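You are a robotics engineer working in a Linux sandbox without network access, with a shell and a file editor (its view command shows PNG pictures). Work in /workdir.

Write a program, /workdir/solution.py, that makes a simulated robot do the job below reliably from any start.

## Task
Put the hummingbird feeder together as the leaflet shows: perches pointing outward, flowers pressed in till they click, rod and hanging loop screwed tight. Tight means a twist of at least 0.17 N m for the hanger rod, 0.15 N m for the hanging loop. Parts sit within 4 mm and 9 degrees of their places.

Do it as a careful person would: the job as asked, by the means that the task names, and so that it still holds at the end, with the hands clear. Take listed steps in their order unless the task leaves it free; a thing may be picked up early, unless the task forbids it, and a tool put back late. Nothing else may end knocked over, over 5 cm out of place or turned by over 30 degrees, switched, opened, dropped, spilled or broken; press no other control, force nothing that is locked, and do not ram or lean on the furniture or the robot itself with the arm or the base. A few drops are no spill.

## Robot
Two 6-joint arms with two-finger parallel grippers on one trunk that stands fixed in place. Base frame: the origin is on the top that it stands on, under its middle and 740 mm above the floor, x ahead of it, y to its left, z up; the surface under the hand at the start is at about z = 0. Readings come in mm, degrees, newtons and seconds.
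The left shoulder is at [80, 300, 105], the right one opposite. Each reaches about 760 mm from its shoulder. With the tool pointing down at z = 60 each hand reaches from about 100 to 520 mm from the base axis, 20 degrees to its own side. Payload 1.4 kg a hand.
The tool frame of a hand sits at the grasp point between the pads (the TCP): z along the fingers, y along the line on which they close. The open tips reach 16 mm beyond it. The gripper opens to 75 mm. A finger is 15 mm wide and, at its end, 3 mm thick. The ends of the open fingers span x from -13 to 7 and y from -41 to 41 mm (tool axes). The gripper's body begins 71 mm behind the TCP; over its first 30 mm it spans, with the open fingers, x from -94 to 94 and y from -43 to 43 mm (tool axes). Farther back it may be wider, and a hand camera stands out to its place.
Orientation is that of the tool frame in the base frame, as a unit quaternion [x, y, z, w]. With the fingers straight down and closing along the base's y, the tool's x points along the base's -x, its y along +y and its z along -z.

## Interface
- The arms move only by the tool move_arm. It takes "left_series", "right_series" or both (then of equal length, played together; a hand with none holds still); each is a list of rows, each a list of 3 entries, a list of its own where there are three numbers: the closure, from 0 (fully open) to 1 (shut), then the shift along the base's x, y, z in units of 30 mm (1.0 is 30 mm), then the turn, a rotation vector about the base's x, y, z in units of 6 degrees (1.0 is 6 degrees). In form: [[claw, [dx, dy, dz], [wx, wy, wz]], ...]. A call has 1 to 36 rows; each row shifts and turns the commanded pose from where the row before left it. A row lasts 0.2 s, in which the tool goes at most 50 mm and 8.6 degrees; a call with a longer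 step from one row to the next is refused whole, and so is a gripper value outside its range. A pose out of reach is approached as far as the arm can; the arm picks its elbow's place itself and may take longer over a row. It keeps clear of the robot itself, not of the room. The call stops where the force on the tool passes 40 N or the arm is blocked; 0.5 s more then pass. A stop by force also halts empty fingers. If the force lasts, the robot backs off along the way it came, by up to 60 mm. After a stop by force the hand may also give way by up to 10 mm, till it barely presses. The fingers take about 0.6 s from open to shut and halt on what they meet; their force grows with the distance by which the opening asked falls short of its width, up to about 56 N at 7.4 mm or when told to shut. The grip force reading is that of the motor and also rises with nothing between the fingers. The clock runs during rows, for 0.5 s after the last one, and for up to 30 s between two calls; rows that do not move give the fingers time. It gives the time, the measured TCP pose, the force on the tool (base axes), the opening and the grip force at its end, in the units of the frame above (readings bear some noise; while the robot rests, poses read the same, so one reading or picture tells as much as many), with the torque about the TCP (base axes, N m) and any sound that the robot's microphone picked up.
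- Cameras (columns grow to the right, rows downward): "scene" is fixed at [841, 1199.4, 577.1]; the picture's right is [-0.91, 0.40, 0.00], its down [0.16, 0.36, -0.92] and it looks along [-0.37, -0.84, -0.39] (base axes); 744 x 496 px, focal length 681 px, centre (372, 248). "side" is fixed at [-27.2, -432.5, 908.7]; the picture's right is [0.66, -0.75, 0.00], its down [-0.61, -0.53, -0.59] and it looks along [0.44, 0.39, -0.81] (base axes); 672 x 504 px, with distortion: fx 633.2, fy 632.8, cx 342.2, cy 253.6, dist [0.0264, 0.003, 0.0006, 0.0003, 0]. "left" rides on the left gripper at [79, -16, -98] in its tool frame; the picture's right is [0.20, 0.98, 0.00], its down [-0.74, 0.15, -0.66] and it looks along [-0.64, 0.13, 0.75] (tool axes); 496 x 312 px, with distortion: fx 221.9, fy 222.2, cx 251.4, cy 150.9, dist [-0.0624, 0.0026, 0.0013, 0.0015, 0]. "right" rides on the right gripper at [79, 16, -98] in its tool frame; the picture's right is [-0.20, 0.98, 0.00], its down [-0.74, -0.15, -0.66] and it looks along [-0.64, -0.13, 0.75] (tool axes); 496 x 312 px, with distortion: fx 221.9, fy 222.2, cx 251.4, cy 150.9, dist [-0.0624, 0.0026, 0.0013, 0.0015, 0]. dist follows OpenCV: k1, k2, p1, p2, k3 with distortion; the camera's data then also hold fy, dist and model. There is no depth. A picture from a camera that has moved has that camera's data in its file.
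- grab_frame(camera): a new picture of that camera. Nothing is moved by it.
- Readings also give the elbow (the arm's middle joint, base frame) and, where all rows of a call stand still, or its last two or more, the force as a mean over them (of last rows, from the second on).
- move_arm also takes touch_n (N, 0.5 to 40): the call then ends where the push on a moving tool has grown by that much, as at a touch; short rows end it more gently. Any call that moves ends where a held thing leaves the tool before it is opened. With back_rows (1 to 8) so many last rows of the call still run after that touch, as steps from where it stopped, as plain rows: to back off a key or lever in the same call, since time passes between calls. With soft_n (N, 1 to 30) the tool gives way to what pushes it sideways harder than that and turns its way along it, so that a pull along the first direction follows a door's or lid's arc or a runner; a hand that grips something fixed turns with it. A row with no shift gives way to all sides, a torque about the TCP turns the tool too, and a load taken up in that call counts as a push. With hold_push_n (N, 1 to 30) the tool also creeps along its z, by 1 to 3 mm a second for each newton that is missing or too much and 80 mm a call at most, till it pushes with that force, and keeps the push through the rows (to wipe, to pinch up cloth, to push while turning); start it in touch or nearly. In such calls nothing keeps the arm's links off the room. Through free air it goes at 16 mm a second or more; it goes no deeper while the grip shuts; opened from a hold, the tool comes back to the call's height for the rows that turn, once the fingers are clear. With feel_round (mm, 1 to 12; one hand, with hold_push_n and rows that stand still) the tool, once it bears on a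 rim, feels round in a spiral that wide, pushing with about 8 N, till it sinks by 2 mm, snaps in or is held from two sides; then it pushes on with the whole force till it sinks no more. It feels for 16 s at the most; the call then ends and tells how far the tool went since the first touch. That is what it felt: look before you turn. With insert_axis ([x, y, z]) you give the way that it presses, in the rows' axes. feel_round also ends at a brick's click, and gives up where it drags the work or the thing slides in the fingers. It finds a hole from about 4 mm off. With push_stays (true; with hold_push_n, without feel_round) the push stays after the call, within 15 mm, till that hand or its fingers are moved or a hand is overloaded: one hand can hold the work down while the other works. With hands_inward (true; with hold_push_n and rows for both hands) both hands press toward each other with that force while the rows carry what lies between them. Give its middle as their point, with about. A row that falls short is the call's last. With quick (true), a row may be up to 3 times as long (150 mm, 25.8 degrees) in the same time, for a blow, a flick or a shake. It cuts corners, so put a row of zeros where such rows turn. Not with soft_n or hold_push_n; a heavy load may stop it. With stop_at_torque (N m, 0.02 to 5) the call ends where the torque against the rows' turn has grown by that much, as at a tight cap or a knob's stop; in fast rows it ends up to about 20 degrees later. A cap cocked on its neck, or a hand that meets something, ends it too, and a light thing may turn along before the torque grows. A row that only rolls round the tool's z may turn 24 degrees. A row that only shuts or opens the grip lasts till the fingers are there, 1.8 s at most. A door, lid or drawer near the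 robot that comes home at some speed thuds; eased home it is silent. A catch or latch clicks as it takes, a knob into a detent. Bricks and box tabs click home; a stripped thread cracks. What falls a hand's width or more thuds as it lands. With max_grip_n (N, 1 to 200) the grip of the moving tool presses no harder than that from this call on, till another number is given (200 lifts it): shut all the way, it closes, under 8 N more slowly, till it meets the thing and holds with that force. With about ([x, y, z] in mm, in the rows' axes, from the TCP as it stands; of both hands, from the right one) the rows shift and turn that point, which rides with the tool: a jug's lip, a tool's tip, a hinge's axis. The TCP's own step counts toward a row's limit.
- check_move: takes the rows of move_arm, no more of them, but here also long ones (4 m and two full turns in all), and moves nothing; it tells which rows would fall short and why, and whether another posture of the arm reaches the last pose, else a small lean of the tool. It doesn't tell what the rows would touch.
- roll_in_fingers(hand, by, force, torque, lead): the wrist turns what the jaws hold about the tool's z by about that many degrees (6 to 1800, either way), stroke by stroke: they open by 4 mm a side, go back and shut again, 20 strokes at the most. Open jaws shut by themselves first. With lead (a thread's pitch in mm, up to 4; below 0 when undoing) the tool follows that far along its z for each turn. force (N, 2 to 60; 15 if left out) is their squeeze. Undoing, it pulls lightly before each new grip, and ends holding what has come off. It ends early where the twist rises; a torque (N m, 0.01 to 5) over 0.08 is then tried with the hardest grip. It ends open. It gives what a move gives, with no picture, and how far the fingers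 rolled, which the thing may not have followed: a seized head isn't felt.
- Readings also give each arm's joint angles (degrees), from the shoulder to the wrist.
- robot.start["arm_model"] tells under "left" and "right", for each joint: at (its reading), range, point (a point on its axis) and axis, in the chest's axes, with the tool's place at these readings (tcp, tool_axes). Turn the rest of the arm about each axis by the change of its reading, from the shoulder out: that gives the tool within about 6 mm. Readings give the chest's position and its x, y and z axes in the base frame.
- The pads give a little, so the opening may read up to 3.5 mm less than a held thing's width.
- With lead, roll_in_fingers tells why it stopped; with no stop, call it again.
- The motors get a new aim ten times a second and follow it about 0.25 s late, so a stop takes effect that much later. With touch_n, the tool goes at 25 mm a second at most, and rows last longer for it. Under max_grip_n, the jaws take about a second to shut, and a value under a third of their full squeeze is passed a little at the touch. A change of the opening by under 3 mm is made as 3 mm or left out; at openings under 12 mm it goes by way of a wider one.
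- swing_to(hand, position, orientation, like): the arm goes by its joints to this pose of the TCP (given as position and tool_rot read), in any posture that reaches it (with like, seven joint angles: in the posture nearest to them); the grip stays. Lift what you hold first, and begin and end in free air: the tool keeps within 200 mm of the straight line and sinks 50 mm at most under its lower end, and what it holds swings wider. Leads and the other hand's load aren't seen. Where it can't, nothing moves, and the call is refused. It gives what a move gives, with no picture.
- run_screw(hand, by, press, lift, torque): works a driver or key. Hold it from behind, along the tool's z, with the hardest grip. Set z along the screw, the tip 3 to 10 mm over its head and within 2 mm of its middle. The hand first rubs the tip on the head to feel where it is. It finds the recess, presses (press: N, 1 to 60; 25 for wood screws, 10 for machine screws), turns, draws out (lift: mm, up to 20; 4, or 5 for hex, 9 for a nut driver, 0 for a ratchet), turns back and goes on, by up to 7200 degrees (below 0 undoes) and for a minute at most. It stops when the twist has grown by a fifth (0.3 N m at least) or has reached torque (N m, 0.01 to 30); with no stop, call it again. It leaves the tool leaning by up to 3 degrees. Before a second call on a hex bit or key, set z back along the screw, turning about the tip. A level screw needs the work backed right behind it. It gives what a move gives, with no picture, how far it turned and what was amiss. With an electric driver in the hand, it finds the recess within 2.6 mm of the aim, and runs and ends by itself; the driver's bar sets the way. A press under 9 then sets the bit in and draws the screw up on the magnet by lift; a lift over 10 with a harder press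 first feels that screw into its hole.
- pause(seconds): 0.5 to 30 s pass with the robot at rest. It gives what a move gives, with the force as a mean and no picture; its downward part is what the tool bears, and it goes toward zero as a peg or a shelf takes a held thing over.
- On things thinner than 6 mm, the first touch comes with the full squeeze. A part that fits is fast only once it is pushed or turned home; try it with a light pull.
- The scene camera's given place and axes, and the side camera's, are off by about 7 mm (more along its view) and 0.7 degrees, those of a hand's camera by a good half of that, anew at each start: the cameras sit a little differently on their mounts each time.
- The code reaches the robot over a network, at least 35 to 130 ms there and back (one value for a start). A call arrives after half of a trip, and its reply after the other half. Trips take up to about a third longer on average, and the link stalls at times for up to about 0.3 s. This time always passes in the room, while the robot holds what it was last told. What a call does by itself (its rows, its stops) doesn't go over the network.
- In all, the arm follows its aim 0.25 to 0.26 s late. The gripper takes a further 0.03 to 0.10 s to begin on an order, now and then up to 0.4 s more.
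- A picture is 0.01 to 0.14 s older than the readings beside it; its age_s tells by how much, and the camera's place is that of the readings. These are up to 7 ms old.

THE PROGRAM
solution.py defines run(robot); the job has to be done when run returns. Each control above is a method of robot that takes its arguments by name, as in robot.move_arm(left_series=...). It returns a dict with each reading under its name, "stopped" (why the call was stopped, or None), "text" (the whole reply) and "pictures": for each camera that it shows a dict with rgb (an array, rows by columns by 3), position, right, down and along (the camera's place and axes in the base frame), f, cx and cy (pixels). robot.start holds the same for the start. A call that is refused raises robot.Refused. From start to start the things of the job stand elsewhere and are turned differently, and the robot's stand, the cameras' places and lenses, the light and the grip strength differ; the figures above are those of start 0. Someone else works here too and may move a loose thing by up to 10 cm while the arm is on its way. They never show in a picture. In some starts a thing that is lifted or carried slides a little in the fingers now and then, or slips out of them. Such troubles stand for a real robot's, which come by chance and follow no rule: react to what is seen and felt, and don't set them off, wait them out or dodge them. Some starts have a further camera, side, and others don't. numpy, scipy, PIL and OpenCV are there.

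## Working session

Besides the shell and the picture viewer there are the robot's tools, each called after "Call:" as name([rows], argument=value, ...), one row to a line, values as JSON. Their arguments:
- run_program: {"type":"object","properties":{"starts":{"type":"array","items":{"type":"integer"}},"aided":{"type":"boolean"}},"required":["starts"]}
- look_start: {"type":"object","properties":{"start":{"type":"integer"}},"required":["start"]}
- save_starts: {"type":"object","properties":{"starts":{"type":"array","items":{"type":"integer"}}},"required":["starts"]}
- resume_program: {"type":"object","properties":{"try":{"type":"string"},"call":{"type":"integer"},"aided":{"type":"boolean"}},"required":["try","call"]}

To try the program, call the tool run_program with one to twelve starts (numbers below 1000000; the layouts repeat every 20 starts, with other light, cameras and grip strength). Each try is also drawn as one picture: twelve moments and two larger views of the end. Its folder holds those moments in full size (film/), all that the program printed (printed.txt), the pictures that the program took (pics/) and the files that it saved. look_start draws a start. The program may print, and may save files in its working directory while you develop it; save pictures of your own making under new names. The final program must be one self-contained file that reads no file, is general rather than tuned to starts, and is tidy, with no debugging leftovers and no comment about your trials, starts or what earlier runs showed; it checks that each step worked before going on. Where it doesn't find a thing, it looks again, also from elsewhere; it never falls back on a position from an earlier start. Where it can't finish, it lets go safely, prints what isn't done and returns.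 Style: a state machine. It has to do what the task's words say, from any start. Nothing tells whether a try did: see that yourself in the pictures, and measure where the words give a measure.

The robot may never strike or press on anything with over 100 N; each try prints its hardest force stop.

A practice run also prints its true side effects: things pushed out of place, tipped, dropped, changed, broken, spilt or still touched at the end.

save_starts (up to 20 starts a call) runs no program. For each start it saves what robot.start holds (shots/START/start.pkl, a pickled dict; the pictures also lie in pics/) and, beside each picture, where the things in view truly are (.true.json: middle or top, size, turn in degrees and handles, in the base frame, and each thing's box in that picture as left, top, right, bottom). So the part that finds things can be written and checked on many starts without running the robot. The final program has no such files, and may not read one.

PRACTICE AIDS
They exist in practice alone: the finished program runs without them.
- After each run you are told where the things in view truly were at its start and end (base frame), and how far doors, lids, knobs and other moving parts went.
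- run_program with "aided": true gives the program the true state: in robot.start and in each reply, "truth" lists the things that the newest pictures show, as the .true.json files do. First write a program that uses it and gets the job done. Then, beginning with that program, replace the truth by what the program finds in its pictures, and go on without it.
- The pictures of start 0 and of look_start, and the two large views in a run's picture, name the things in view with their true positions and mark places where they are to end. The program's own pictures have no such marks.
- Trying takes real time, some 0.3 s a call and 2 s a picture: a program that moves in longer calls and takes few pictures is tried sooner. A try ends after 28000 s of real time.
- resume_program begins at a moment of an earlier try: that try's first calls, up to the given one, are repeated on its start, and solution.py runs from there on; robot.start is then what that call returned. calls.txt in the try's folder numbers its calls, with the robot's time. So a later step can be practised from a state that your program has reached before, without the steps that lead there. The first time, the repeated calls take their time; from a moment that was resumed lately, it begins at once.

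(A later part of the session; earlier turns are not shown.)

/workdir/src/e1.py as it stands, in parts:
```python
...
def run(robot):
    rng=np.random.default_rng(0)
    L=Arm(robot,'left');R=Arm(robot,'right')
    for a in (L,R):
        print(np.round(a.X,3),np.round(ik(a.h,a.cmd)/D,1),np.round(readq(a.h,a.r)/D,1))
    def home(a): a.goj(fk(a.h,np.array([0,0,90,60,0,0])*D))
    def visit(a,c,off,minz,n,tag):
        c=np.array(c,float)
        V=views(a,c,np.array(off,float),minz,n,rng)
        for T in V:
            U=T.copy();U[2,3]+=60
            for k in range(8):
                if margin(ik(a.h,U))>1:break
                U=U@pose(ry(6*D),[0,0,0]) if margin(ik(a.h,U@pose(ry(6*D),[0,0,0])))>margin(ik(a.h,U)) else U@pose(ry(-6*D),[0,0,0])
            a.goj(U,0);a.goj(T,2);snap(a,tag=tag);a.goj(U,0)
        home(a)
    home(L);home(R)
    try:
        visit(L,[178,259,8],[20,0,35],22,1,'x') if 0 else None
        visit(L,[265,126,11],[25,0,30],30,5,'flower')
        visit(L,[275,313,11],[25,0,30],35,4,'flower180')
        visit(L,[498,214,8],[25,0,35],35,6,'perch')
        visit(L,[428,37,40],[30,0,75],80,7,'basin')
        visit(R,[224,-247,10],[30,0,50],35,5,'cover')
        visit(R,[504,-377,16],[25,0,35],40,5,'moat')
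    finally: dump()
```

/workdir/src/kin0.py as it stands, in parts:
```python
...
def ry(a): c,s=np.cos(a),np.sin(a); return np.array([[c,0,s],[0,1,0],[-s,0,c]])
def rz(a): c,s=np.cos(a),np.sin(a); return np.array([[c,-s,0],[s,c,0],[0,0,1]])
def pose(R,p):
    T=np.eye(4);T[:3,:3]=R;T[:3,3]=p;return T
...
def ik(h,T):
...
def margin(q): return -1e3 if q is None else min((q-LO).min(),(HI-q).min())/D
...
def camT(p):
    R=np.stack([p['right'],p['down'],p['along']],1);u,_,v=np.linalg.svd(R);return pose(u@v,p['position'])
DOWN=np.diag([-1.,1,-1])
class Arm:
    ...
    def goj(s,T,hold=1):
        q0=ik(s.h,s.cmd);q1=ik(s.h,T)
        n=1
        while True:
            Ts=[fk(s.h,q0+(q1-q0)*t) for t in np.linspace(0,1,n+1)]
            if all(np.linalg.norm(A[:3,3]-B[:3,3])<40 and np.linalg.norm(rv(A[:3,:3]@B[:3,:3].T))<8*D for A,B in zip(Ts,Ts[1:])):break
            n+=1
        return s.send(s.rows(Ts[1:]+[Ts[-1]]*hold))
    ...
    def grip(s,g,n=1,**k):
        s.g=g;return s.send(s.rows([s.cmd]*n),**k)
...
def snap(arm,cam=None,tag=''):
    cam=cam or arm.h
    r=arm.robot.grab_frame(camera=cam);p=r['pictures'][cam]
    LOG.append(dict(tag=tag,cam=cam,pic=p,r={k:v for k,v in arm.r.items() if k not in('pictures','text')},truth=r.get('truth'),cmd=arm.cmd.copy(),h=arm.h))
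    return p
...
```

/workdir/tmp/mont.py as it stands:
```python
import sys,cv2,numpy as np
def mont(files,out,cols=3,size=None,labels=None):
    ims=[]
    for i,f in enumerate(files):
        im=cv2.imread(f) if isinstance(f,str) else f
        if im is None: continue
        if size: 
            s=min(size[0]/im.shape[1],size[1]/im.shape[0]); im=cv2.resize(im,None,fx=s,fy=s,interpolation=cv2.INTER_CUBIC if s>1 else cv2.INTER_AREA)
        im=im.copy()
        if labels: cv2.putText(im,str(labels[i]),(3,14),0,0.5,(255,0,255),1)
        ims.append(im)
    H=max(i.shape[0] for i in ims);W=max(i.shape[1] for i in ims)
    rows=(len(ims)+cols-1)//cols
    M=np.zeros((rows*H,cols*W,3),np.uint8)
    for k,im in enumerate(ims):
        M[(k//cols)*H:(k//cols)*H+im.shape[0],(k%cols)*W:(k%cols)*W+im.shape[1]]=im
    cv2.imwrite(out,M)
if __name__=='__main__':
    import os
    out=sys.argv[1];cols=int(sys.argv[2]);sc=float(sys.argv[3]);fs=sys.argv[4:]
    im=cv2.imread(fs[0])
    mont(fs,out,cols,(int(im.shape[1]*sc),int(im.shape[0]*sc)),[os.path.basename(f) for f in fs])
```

Call:
run_program(starts=[0], aided=true)

```text
start 0: the program ran to its end; ended at 168 s after 136 calls; force stops 0; side effects: none; picture: runs/004_start0/film.png
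truly, at the start (base frame, mm): feeder basin middle [428.0, 37.0, 34.0], turned -9.0 degrees; feeder cover middle [224.0, -247.0, 10.0], turned -66.0 degrees; bird perch middle [593.0, 464.0, 6.0], turned 56.0 degrees; bird perch middle [498.0, 214.0, 6.0], turned 81.0 degrees; bird perch middle [168.0, 180.0, 6.0], turned 112.0 degrees; bird perch middle [178.0, 259.0, 6.0], turned 154.0 degrees; ant moat middle [504.0, -377.0, 16.0], turned 89.0 degrees; feeding flower middle [265.0, 126.0, 11.0], turned -150.0 degrees; feeding flower middle [234.0, 53.0, 11.0], turned -84.0 degrees; feeding flower middle [502.0, 318.0, 11.0], turned -155.0 degrees; feeding flower middle [275.0, 313.0, 11.0], turned -56.0 degrees; hanger rod middle [470.0, -210.0, 66.0], turned -90.0 degrees; hanging loop middle [510.0, -124.0, 8.0], turned 135.0 degrees; leaflet middle [672.0, 12.0, 133.0], turned -92.0 degrees
truly, at the end (base frame, mm): feeder basin middle [428.0, 37.0, 34.0], turned -9.0 degrees; feeder cover middle [224.0, -247.0, 10.0], turned -66.0 degrees; bird perch middle [593.0, 464.0, 6.0], turned 56.0 degrees; bird perch middle [498.0, 214.0, 6.0], turned 81.0 degrees; bird perch middle [168.0, 180.0, 6.0], turned 112.0 degrees; bird perch middle [178.0, 259.0, 6.0], turned 154.0 degrees; ant moat middle [504.0, -377.0, 16.0], turned 89.0 degrees; feeding flower middle [265.0, 126.0, 11.0], turned -150.0 degrees; feeding flower middle [234.0, 53.0, 11.0], turned -84.0 degrees; feeding flower middle [502.0, 318.0, 11.0], turned -155.0 degrees; feeding flower middle [275.0, 313.0, 11.0], turned -56.0 degrees; hanger rod middle [470.0, -210.0, 66.0], turned -90.0 degrees; hanging loop middle [510.0, -124.0, 8.0], turned 135.0 degrees; leaflet middle [672.0, 12.0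, 133.0], turned -92.0 degrees
[[ 2.0200e-01 -7.3900e-01 -6.4300e-01  7.8944e+01]
 [ 9.7900e-01  1.5300e-01  1.3200e-01 -1.5373e+01]
 [ 1.0000e-03 -6.5700e-01  7.5400e-01 -9.8226e+01]
 [ 0.0000e+00  0.0000e+00  0.0000e+00  1.0000e+00]] [-0.5 25.3 76.2 79.3 -0.7 -0.7] [-0.5 25.2 76.3 79.3 -0.7 -0.7]
[[-2.0300e-01 -7.3800e-01 -6.4300e-01  7.9469e+01]
 [ 9.7900e-01 -1.5300e-01 -1.3400e-01  1.6324e+01]
 [ 1.0000e-03 -6.5700e-01  7.5400e-01 -9.8744e+01]
 [ 0.0000e+00  0.0000e+00  0.0000e+00  1.0000e+00]] [ 0.5 25.9 73.5 81.7  0.7  0. ] [ 0.5 25.9 73.5 81.7  0.7  0. ]
```

```bash
cd /workdir; cat > tmp/crops.py <<'E'
import sys,pickle; sys.path.insert(0,'/workdir/src'); sys.path.insert(0,'/workdir/tmp')
from kin0 import *
from mont import mont
def proj(p,P,T=None):
    T=camT(p) if T is None else T
    X=(np.atleast_2d(P)-T[:3,3])@T[:3,:3]
    K=np.array([[p['f'],0,p['cx']],[0,p.get('fy',p['f']),p['cy']],[0,0,1]])
    return cv2.projectPoints(X,np.zeros(3),np.zeros(3),K,np.array(p.get('dist',np.zeros(5)),float))[0][:,0]
def crop(p,c,h,s,gam=1):
    im=p['rgb'][:,:,::-1]
    M=np.array([[s,0,(h-c[0])*s],[0,s,(h-c[1])*s]],float)
    im=cv2.warpAffine(np.ascontiguousarray(im),M,(int(2*h*s),int(2*h*s)),flags=cv2.INTER_CUBIC)
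    return (255*(im/255.)**gam).astype(np.uint8)
E
python3 -c "
import sys; sys.path.insert(0,'tmp')
from crops import *
L=pickle.load(open('runs/004_start0/log.pkl','rb'))
C={'flower':[265,126,11],'flower180':[275,313,11],'perch':[498,214,8],'moat':[504,-377,16]}
mont([crop(l['pic'],proj(l['pic'],C[l['tag']])[0],55,3.5,0.6 if l['tag']=='perch' else 1) for l in L if l['tag'] in C],'tmp/a.png',5)
mont([l['pic']['rgb'][:,:,::-1] for l in L if l['tag'] not in C],'tmp/b.png',3,(650,420))
"
```

```text
(no output)
```

View /workdir/tmp/a.png

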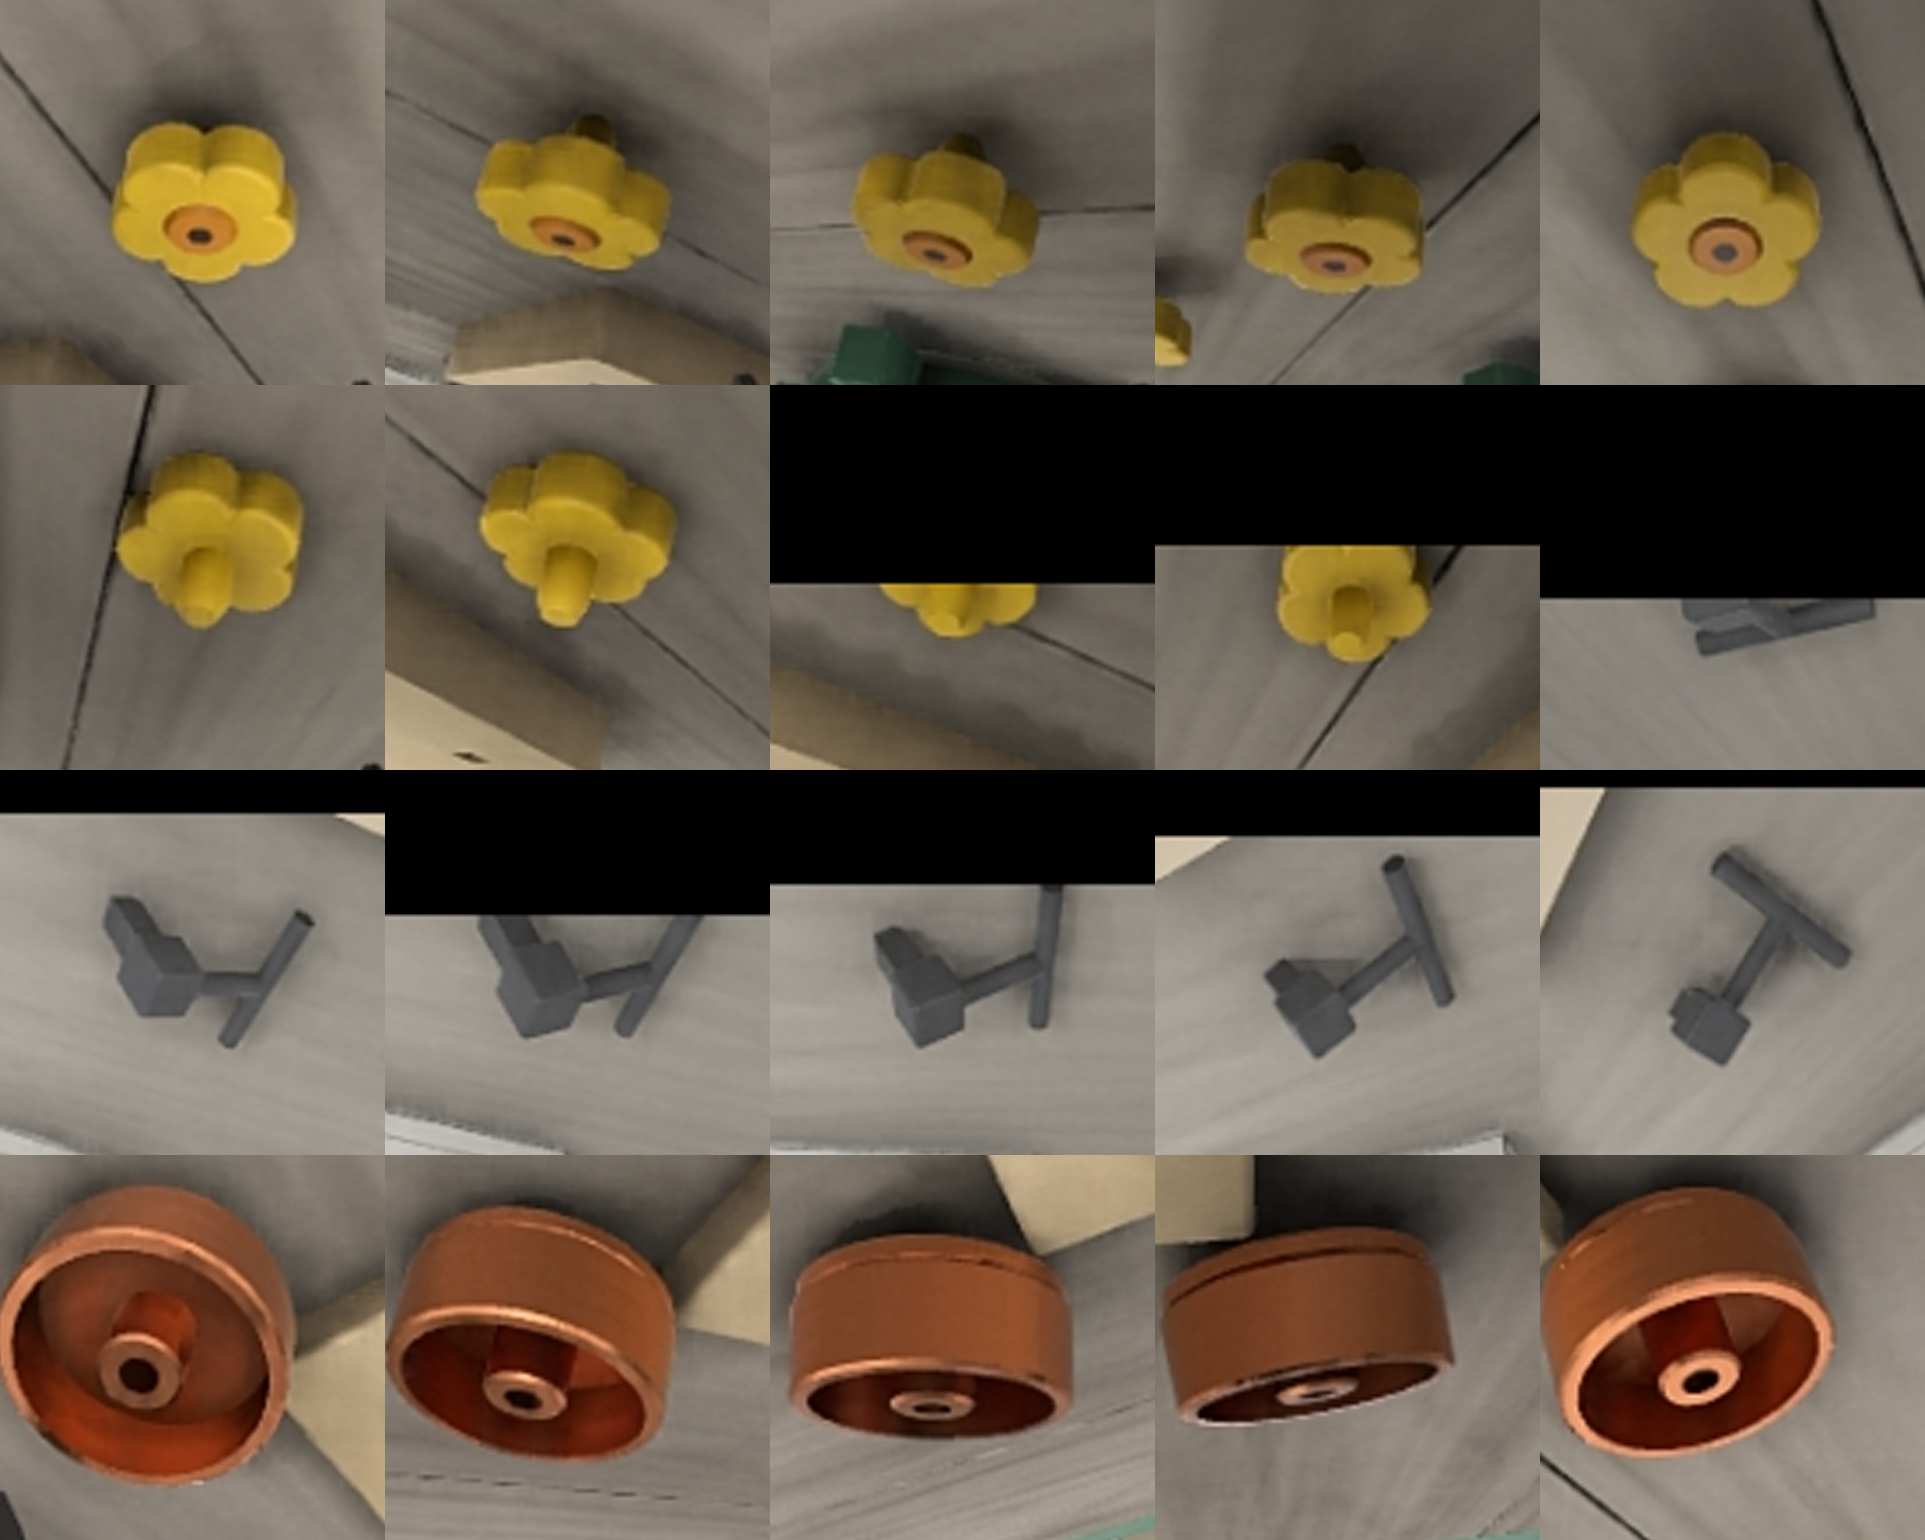

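View /workdir/tmp/b.png

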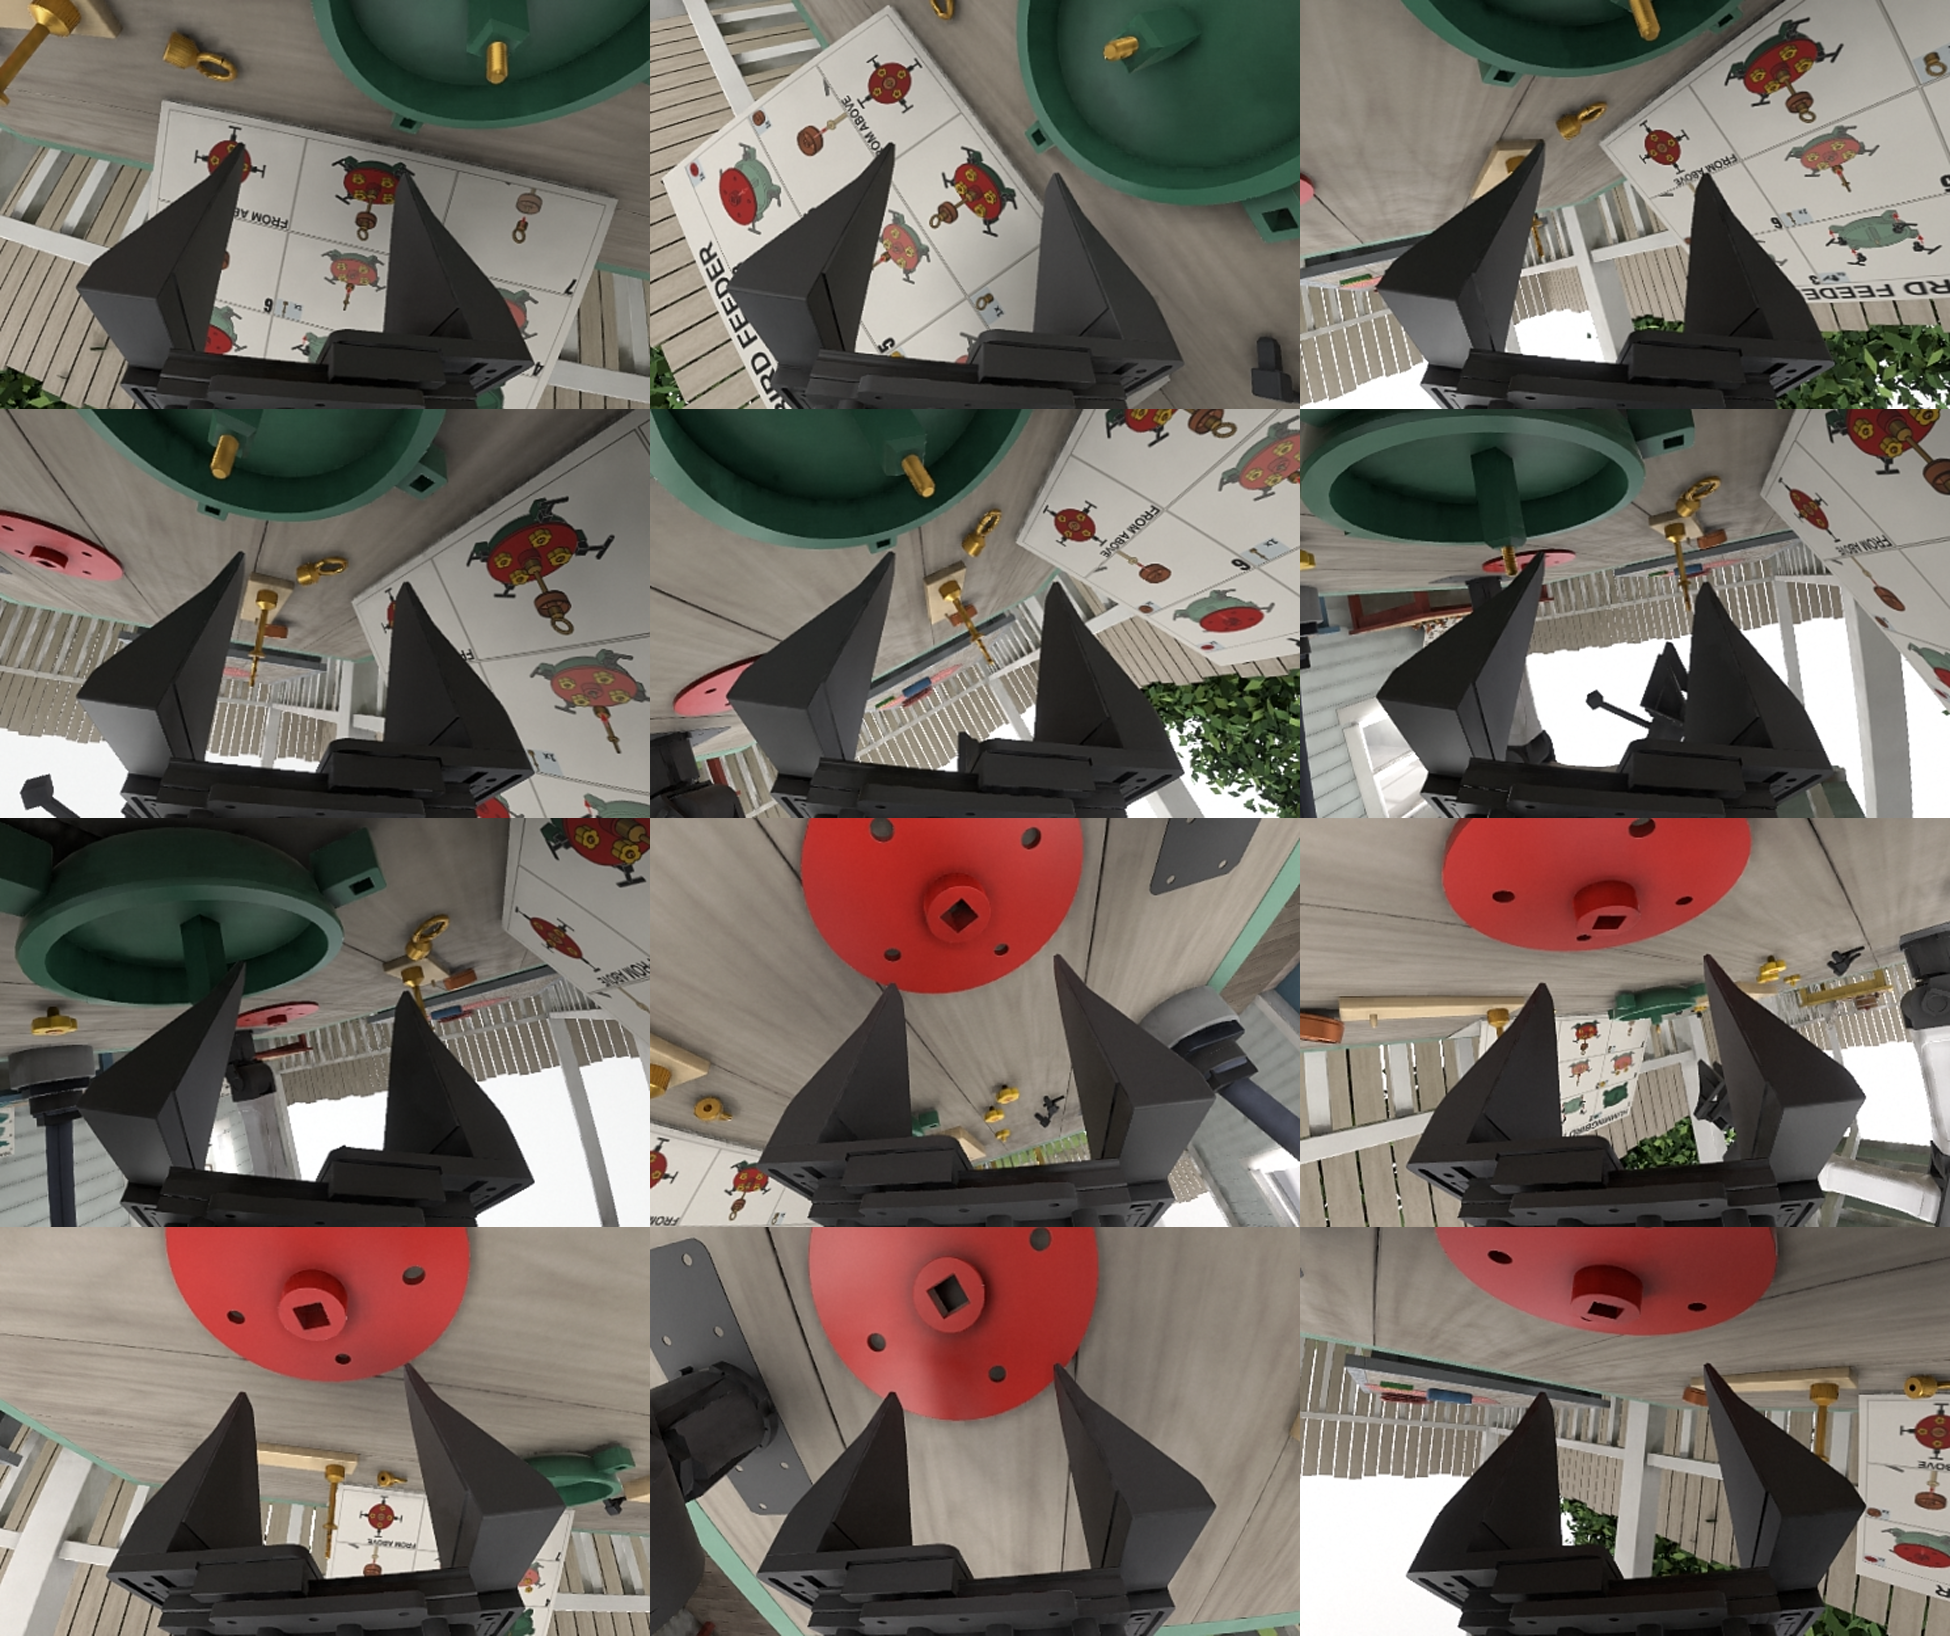

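```bash
cd /workdir; python3 - <<'E'
s=open('src/e1.py').read()
a=s.index("        visit(L,[178"); b=s.index("    finally")
s=s[:a]+'''        def off(a,d,v=-0.33): return (a.X@np.array([0,v*d,d,1]))[:3]
        visit(L,[428,37,25],off(L,235,-0.3),85,7,'basin')
        visit(L,[265,126,8],off(L,135,-0.2),30,2,'flower')
        visit(L,[178,259,12],off(L,150,-0.25),30,2,'perch2')
        visit(L,[498,214,12],off(L,150,-0.25),35,5,'perch')
        visit(L,[370,270,20],off(L,260,-0.3),50,4,'tray')
        visit(R,[510,-124,8],off(R,150,-0.25),30,6,'loop')
        visit(R,[470,-210,66],off(R,200,-0.2),110,6,'rod')
        visit(R,[224,-247,10],off(R,210,-0.3),35,4,'cover')
        # look at the left gripper with the right camera
        Rr=rz(90*D)@ry(-70*D)@DOWN
        R.goj(pose(Rr,[330,-110,300]))
        for k,(Rl,p) in enumerate([(rz(-40*D)@ry(-30*D)@DOWN,[330,30,200]),(rz(-40*D)@ry(-30*D)@DOWN@rz(60*D),[330,30,200]),(rz(-40*D)@ry(-30*D)@DOWN@rz(-60*D),[330,30,200]),(rz(-40*D)@ry(-80*D)@DOWN,[380,30,230]),(rz(-40*D)@ry(-80*D)@DOWN@rz(90*D),[380,30,230])]):
            T=pose(Rl,p);print(ik('left',T)/D,ik('right',R.cmd)/D)
            if margin(ik('left',T))>0:
                L.goj(T,2);snap(L,'right','grip');snap(L,'side','grips');snap(L,'scene','gripsc')
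        for g in (0,.25,.5,.75,.9,1):
            L.grip(g,5);snap(L,'left','fing');print(g,L.r['left_grip_width'],L.r['left_grasp_force'])
        snap(L,'right','grip')
'''+s[b:]
open('src/e2.py','w').write(s)
E
cp src/e2.py solution.py
```

```text
(no output)
```

Call:
run_program(starts=[0], aided=true)

```text
start 0: the program crashed; ended at 41 s after 31 calls; force stops 0; side effects: none; picture: runs/005_start0/film.png
truly, at the start (base frame, mm): feeder basin middle [428.0, 37.0, 34.0], turned -9.0 degrees; feeder cover middle [224.0, -247.0, 10.0], turned -66.0 degrees; bird perch middle [593.0, 464.0, 6.0], turned 56.0 degrees; bird perch middle [498.0, 214.0, 6.0], turned 81.0 degrees; bird perch middle [168.0, 180.0, 6.0], turned 112.0 degrees; bird perch middle [178.0, 259.0, 6.0], turned 154.0 degrees; ant moat middle [504.0, -377.0, 16.0], turned 89.0 degrees; feeding flower middle [265.0, 126.0, 11.0], turned -150.0 degrees; feeding flower middle [234.0, 53.0, 11.0], turned -84.0 degrees; feeding flower middle [502.0, 318.0, 11.0], turned -155.0 degrees; feeding flower middle [275.0, 313.0, 11.0], turned -56.0 degrees; hanger rod middle [470.0, -210.0, 66.0], turned -90.0 degrees; hanging loop middle [510.0, -124.0, 8.0], turned 135.0 degrees; leaflet middle [672.0, 12.0, 133.0], turned -92.0 degrees
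truly, at the end (base frame, mm): feeder basin middle [428.0, 37.0, 34.0], turned -9.0 degrees; feeder cover middle [224.0, -247.0, 10.0], turned -66.0 degrees; bird perch middle [593.0, 464.0, 6.0], turned 56.0 degrees; bird perch middle [498.0, 214.0, 6.0], turned 81.0 degrees; bird perch middle [168.0, 180.0, 6.0], turned 112.0 degrees; bird perch middle [178.0, 259.0, 6.0], turned 154.0 degrees; ant moat middle [504.0, -377.0, 16.0], turned 89.0 degrees; feeding flower middle [265.0, 126.0, 11.0], turned -150.0 degrees; feeding flower middle [234.0, 53.0, 11.0], turned -84.0 degrees; feeding flower middle [502.0, 318.0, 11.0], turned -155.0 degrees; feeding flower middle [275.0, 313.0, 11.0], turned -56.0 degrees; hanger rod middle [470.0, -210.0, 66.0], turned -90.0 degrees; hanging loop middle [510.0, -124.0, 8.0], turned 135.0 degrees; leaflet middle [672.0, 12.0, 133.0], turned -92.0 degrees
[[ 2.0200e-01 -7.3900e-01 -6.4300e-01  7.8944e+01]
 [ 9.7900e-01  1.5300e-01  1.3200e-01 -1.5373e+01]
 [ 1.0000e-03 -6.5700e-01  7.5400e-01 -9.8226e+01]
 [ 0.0000e+00  0.0000e+00  0.0000e+00  1.0000e+00]] [-0.5 25.3 76.2 79.3 -0.7 -0.7] [-0.5 25.2 76.3 79.3 -0.7 -0.7]
[[-2.0300e-01 -7.3800e-01 -6.4300e-01  7.9469e+01]
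 [ 9.7900e-01 -1.5300e-01 -1.3400e-01  1.6324e+01]
 [ 1.0000e-03 -6.5700e-01  7.5400e-01 -9.8744e+01]
 [ 0.0000e+00  0.0000e+00  0.0000e+00  1.0000e+00]] [ 0.5 25.9 73.5 81.7  0.7  0. ] [ 0.5 25.9 73.5 81.7  0.7  0. ]
Traceback (most recent call last):
  File "solution.py", line 38, in run
    visit(L,[265,126,8],off(L,135,-0.2),30,2,'flower')
    ~~~~~^^^^^^^^^^^^^^^^^^^^^^^^^^^^^^^^^^^^^^^^^^^^^
  File "solution.py", line 26, in visit
    V=views(a,c,np.array(off,float),minz,n,rng)
  File "solution.py", line 14, in views
    S=[max(C,key=lambda x:x[2][2])]
       ~~~^^^^^^^^^^^^^^^^^^^^^^^^
ValueError: max() iterable argument is empty
```

```bash
cd /workdir; python3 - <<'E'
s=open('src/e2.py').read()
s=s.replace("        visit(L,[265,126,8],off(L,135,-0.2),30,2,'flower')\n","").replace("off(L,150,-0.25)","off(L,155,-0.4)").replace("off(R,150,-0.25)","off(R,155,-0.4)").replace("off(R,200,-0.2),110","off(R,215,-0.3),125")
s=s.replace("    S=[max(C,","    if not C: print('none',c);return []\n    S=[max(C,")
open('src/e2.py','w').write(s)
E
cp src/e2.py solution.py
```

```text
(no output)
```

Call:
run_program(starts=[0], aided=true)

```text
start 0: the program ran to its end; ended at 198 s after 179 calls; force stops 0; side effects: none; picture: runs/006_start0/film.png
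truly, at the start (base frame, mm): feeder basin middle [428.0, 37.0, 34.0], turned -9.0 degrees; feeder cover middle [224.0, -247.0, 10.0], turned -66.0 degrees; bird perch middle [593.0, 464.0, 6.0], turned 56.0 degrees; bird perch middle [498.0, 214.0, 6.0], turned 81.0 degrees; bird perch middle [168.0, 180.0, 6.0], turned 112.0 degrees; bird perch middle [178.0, 259.0, 6.0], turned 154.0 degrees; ant moat middle [504.0, -377.0, 16.0], turned 89.0 degrees; feeding flower middle [265.0, 126.0, 11.0], turned -150.0 degrees; feeding flower middle [234.0, 53.0, 11.0], turned -84.0 degrees; feeding flower middle [502.0, 318.0, 11.0], turned -155.0 degrees; feeding flower middle [275.0, 313.0, 11.0], turned -56.0 degrees; hanger rod middle [470.0, -210.0, 66.0], turned -90.0 degrees; hanging loop middle [510.0, -124.0, 8.0], turned 135.0 degrees; leaflet middle [672.0, 12.0, 133.0], turned -92.0 degrees
truly, at the end (base frame, mm): feeder basin middle [428.0, 37.0, 34.0], turned -9.0 degrees; feeder cover middle [224.0, -247.0, 10.0], turned -66.0 degrees; bird perch middle [593.0, 464.0, 6.0], turned 56.0 degrees; bird perch middle [498.0, 214.0, 6.0], turned 81.0 degrees; bird perch middle [168.0, 180.0, 6.0], turned 112.0 degrees; bird perch middle [178.0, 259.0, 6.0], turned 154.0 degrees; ant moat middle [504.0, -377.0, 16.0], turned 89.0 degrees; feeding flower middle [265.0, 126.0, 11.0], turned -150.0 degrees; feeding flower middle [234.0, 53.0, 11.0], turned -84.0 degrees; feeding flower middle [502.0, 318.0, 11.0], turned -155.0 degrees; feeding flower middle [275.0, 313.0, 11.0], turned -56.0 degrees; hanger rod middle [470.0, -210.0, 66.0], turned -89.0 degrees; hanging loop middle [510.0, -124.0, 8.0], turned 135.0 degrees
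[[ 2.0200e-01 -7.3900e-01 -6.4300e-01  7.8944e+01]
 [ 9.7900e-01  1.5300e-01  1.3200e-01 -1.5373e+01]
 [ 1.0000e-03 -6.5700e-01  7.5400e-01 -9.8226e+01]
 [ 0.0000e+00  0.0000e+00  0.0000e+00  1.0000e+00]] [-0.5 25.3 76.2 79.3 -0.7 -0.7] [-0.5 25.2 76.3 79.3 -0.7 -0.7]
[[-2.0300e-01 -7.3800e-01 -6.4300e-01  7.9469e+01]
 [ 9.7900e-01 -1.5300e-01 -1.3400e-01  1.6324e+01]
 [ 1.0000e-03 -6.5700e-01  7.5400e-01 -9.8744e+01]
 [ 0.0000e+00  0.0000e+00  0.0000e+00  1.0000e+00]] [ 0.5 25.9 73.5 81.7  0.7  0. ] [ 0.5 25.9 73.5 81.7  0.7  0. ]
[-45.66667508   7.85405981  81.3085858   60.95874381   2.82987109
  -4.91148287] [ 10.25986703  -2.48260987  83.89623814  72.51102716  67.61819074
 -62.11086587]
[-52.71633825   4.56228505  87.4761239   58.57386176   6.31890042
  48.94223677] [ 10.25986703  -2.48260987  83.89623814  72.51102716  67.61819074
 -62.11086587]
[-39.12601188   2.64959245  89.60775291  57.74554109  -0.43698135
 -59.24308941] [ 10.25986703  -2.48260987  83.89623814  72.51102716  67.61819074
 -62.11086587]
[-4.02486738e+01 -1.74032498e+01  1.30719639e+02 -1.33162969e+01
  2.44895824e-01 -4.31820083e-02] [ 10.25986703  -2.48260987  83.89623814  72.51102716  67.61819074
 -62.11086587]
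[-50.03801955 -15.47326574 139.53802315 -23.91251036   9.88397628
  88.23941485] [ 10.25986703  -2.48260987  83.89623814  72.51102716  67.61819074
 -62.11086587]
0 75.0 0.0
0.25 56.0 0.0
0.5 38.0 0.0
0.75 19.0 0.0
0.9 8.0 0.1
1 0.0 42.9
```

```bash
cd /workdir; python3 -c "
import sys; sys.path.insert(0,'tmp')
from crops import *
L=pickle.load(open('runs/006_start0/log.pkl','rb'))
C={'loop':[510,-124,8],'perch':[498,214,8]}
mont([crop(l['pic'],proj(l['pic'],C[l['tag']])[0],50,3.2,0.6 if l['tag']=='perch' else 1) for l in L if l['tag'] in C]+[np.zeros((320,320,3),np.uint8)]+[crop(l['pic'],proj(l['pic'],[470,-210,66])[0],80,2) for l in L if l['tag']=='rod'],'tmp/a.png',6)
mont([(255*(l['pic']['rgb'][:,:,::-1]/255)**.6).astype(np.uint8) for l in L if l['tag'] in ('grip','grips')],'tmp/b.png',4,(496,372))
"
```

```text
(no output)
```

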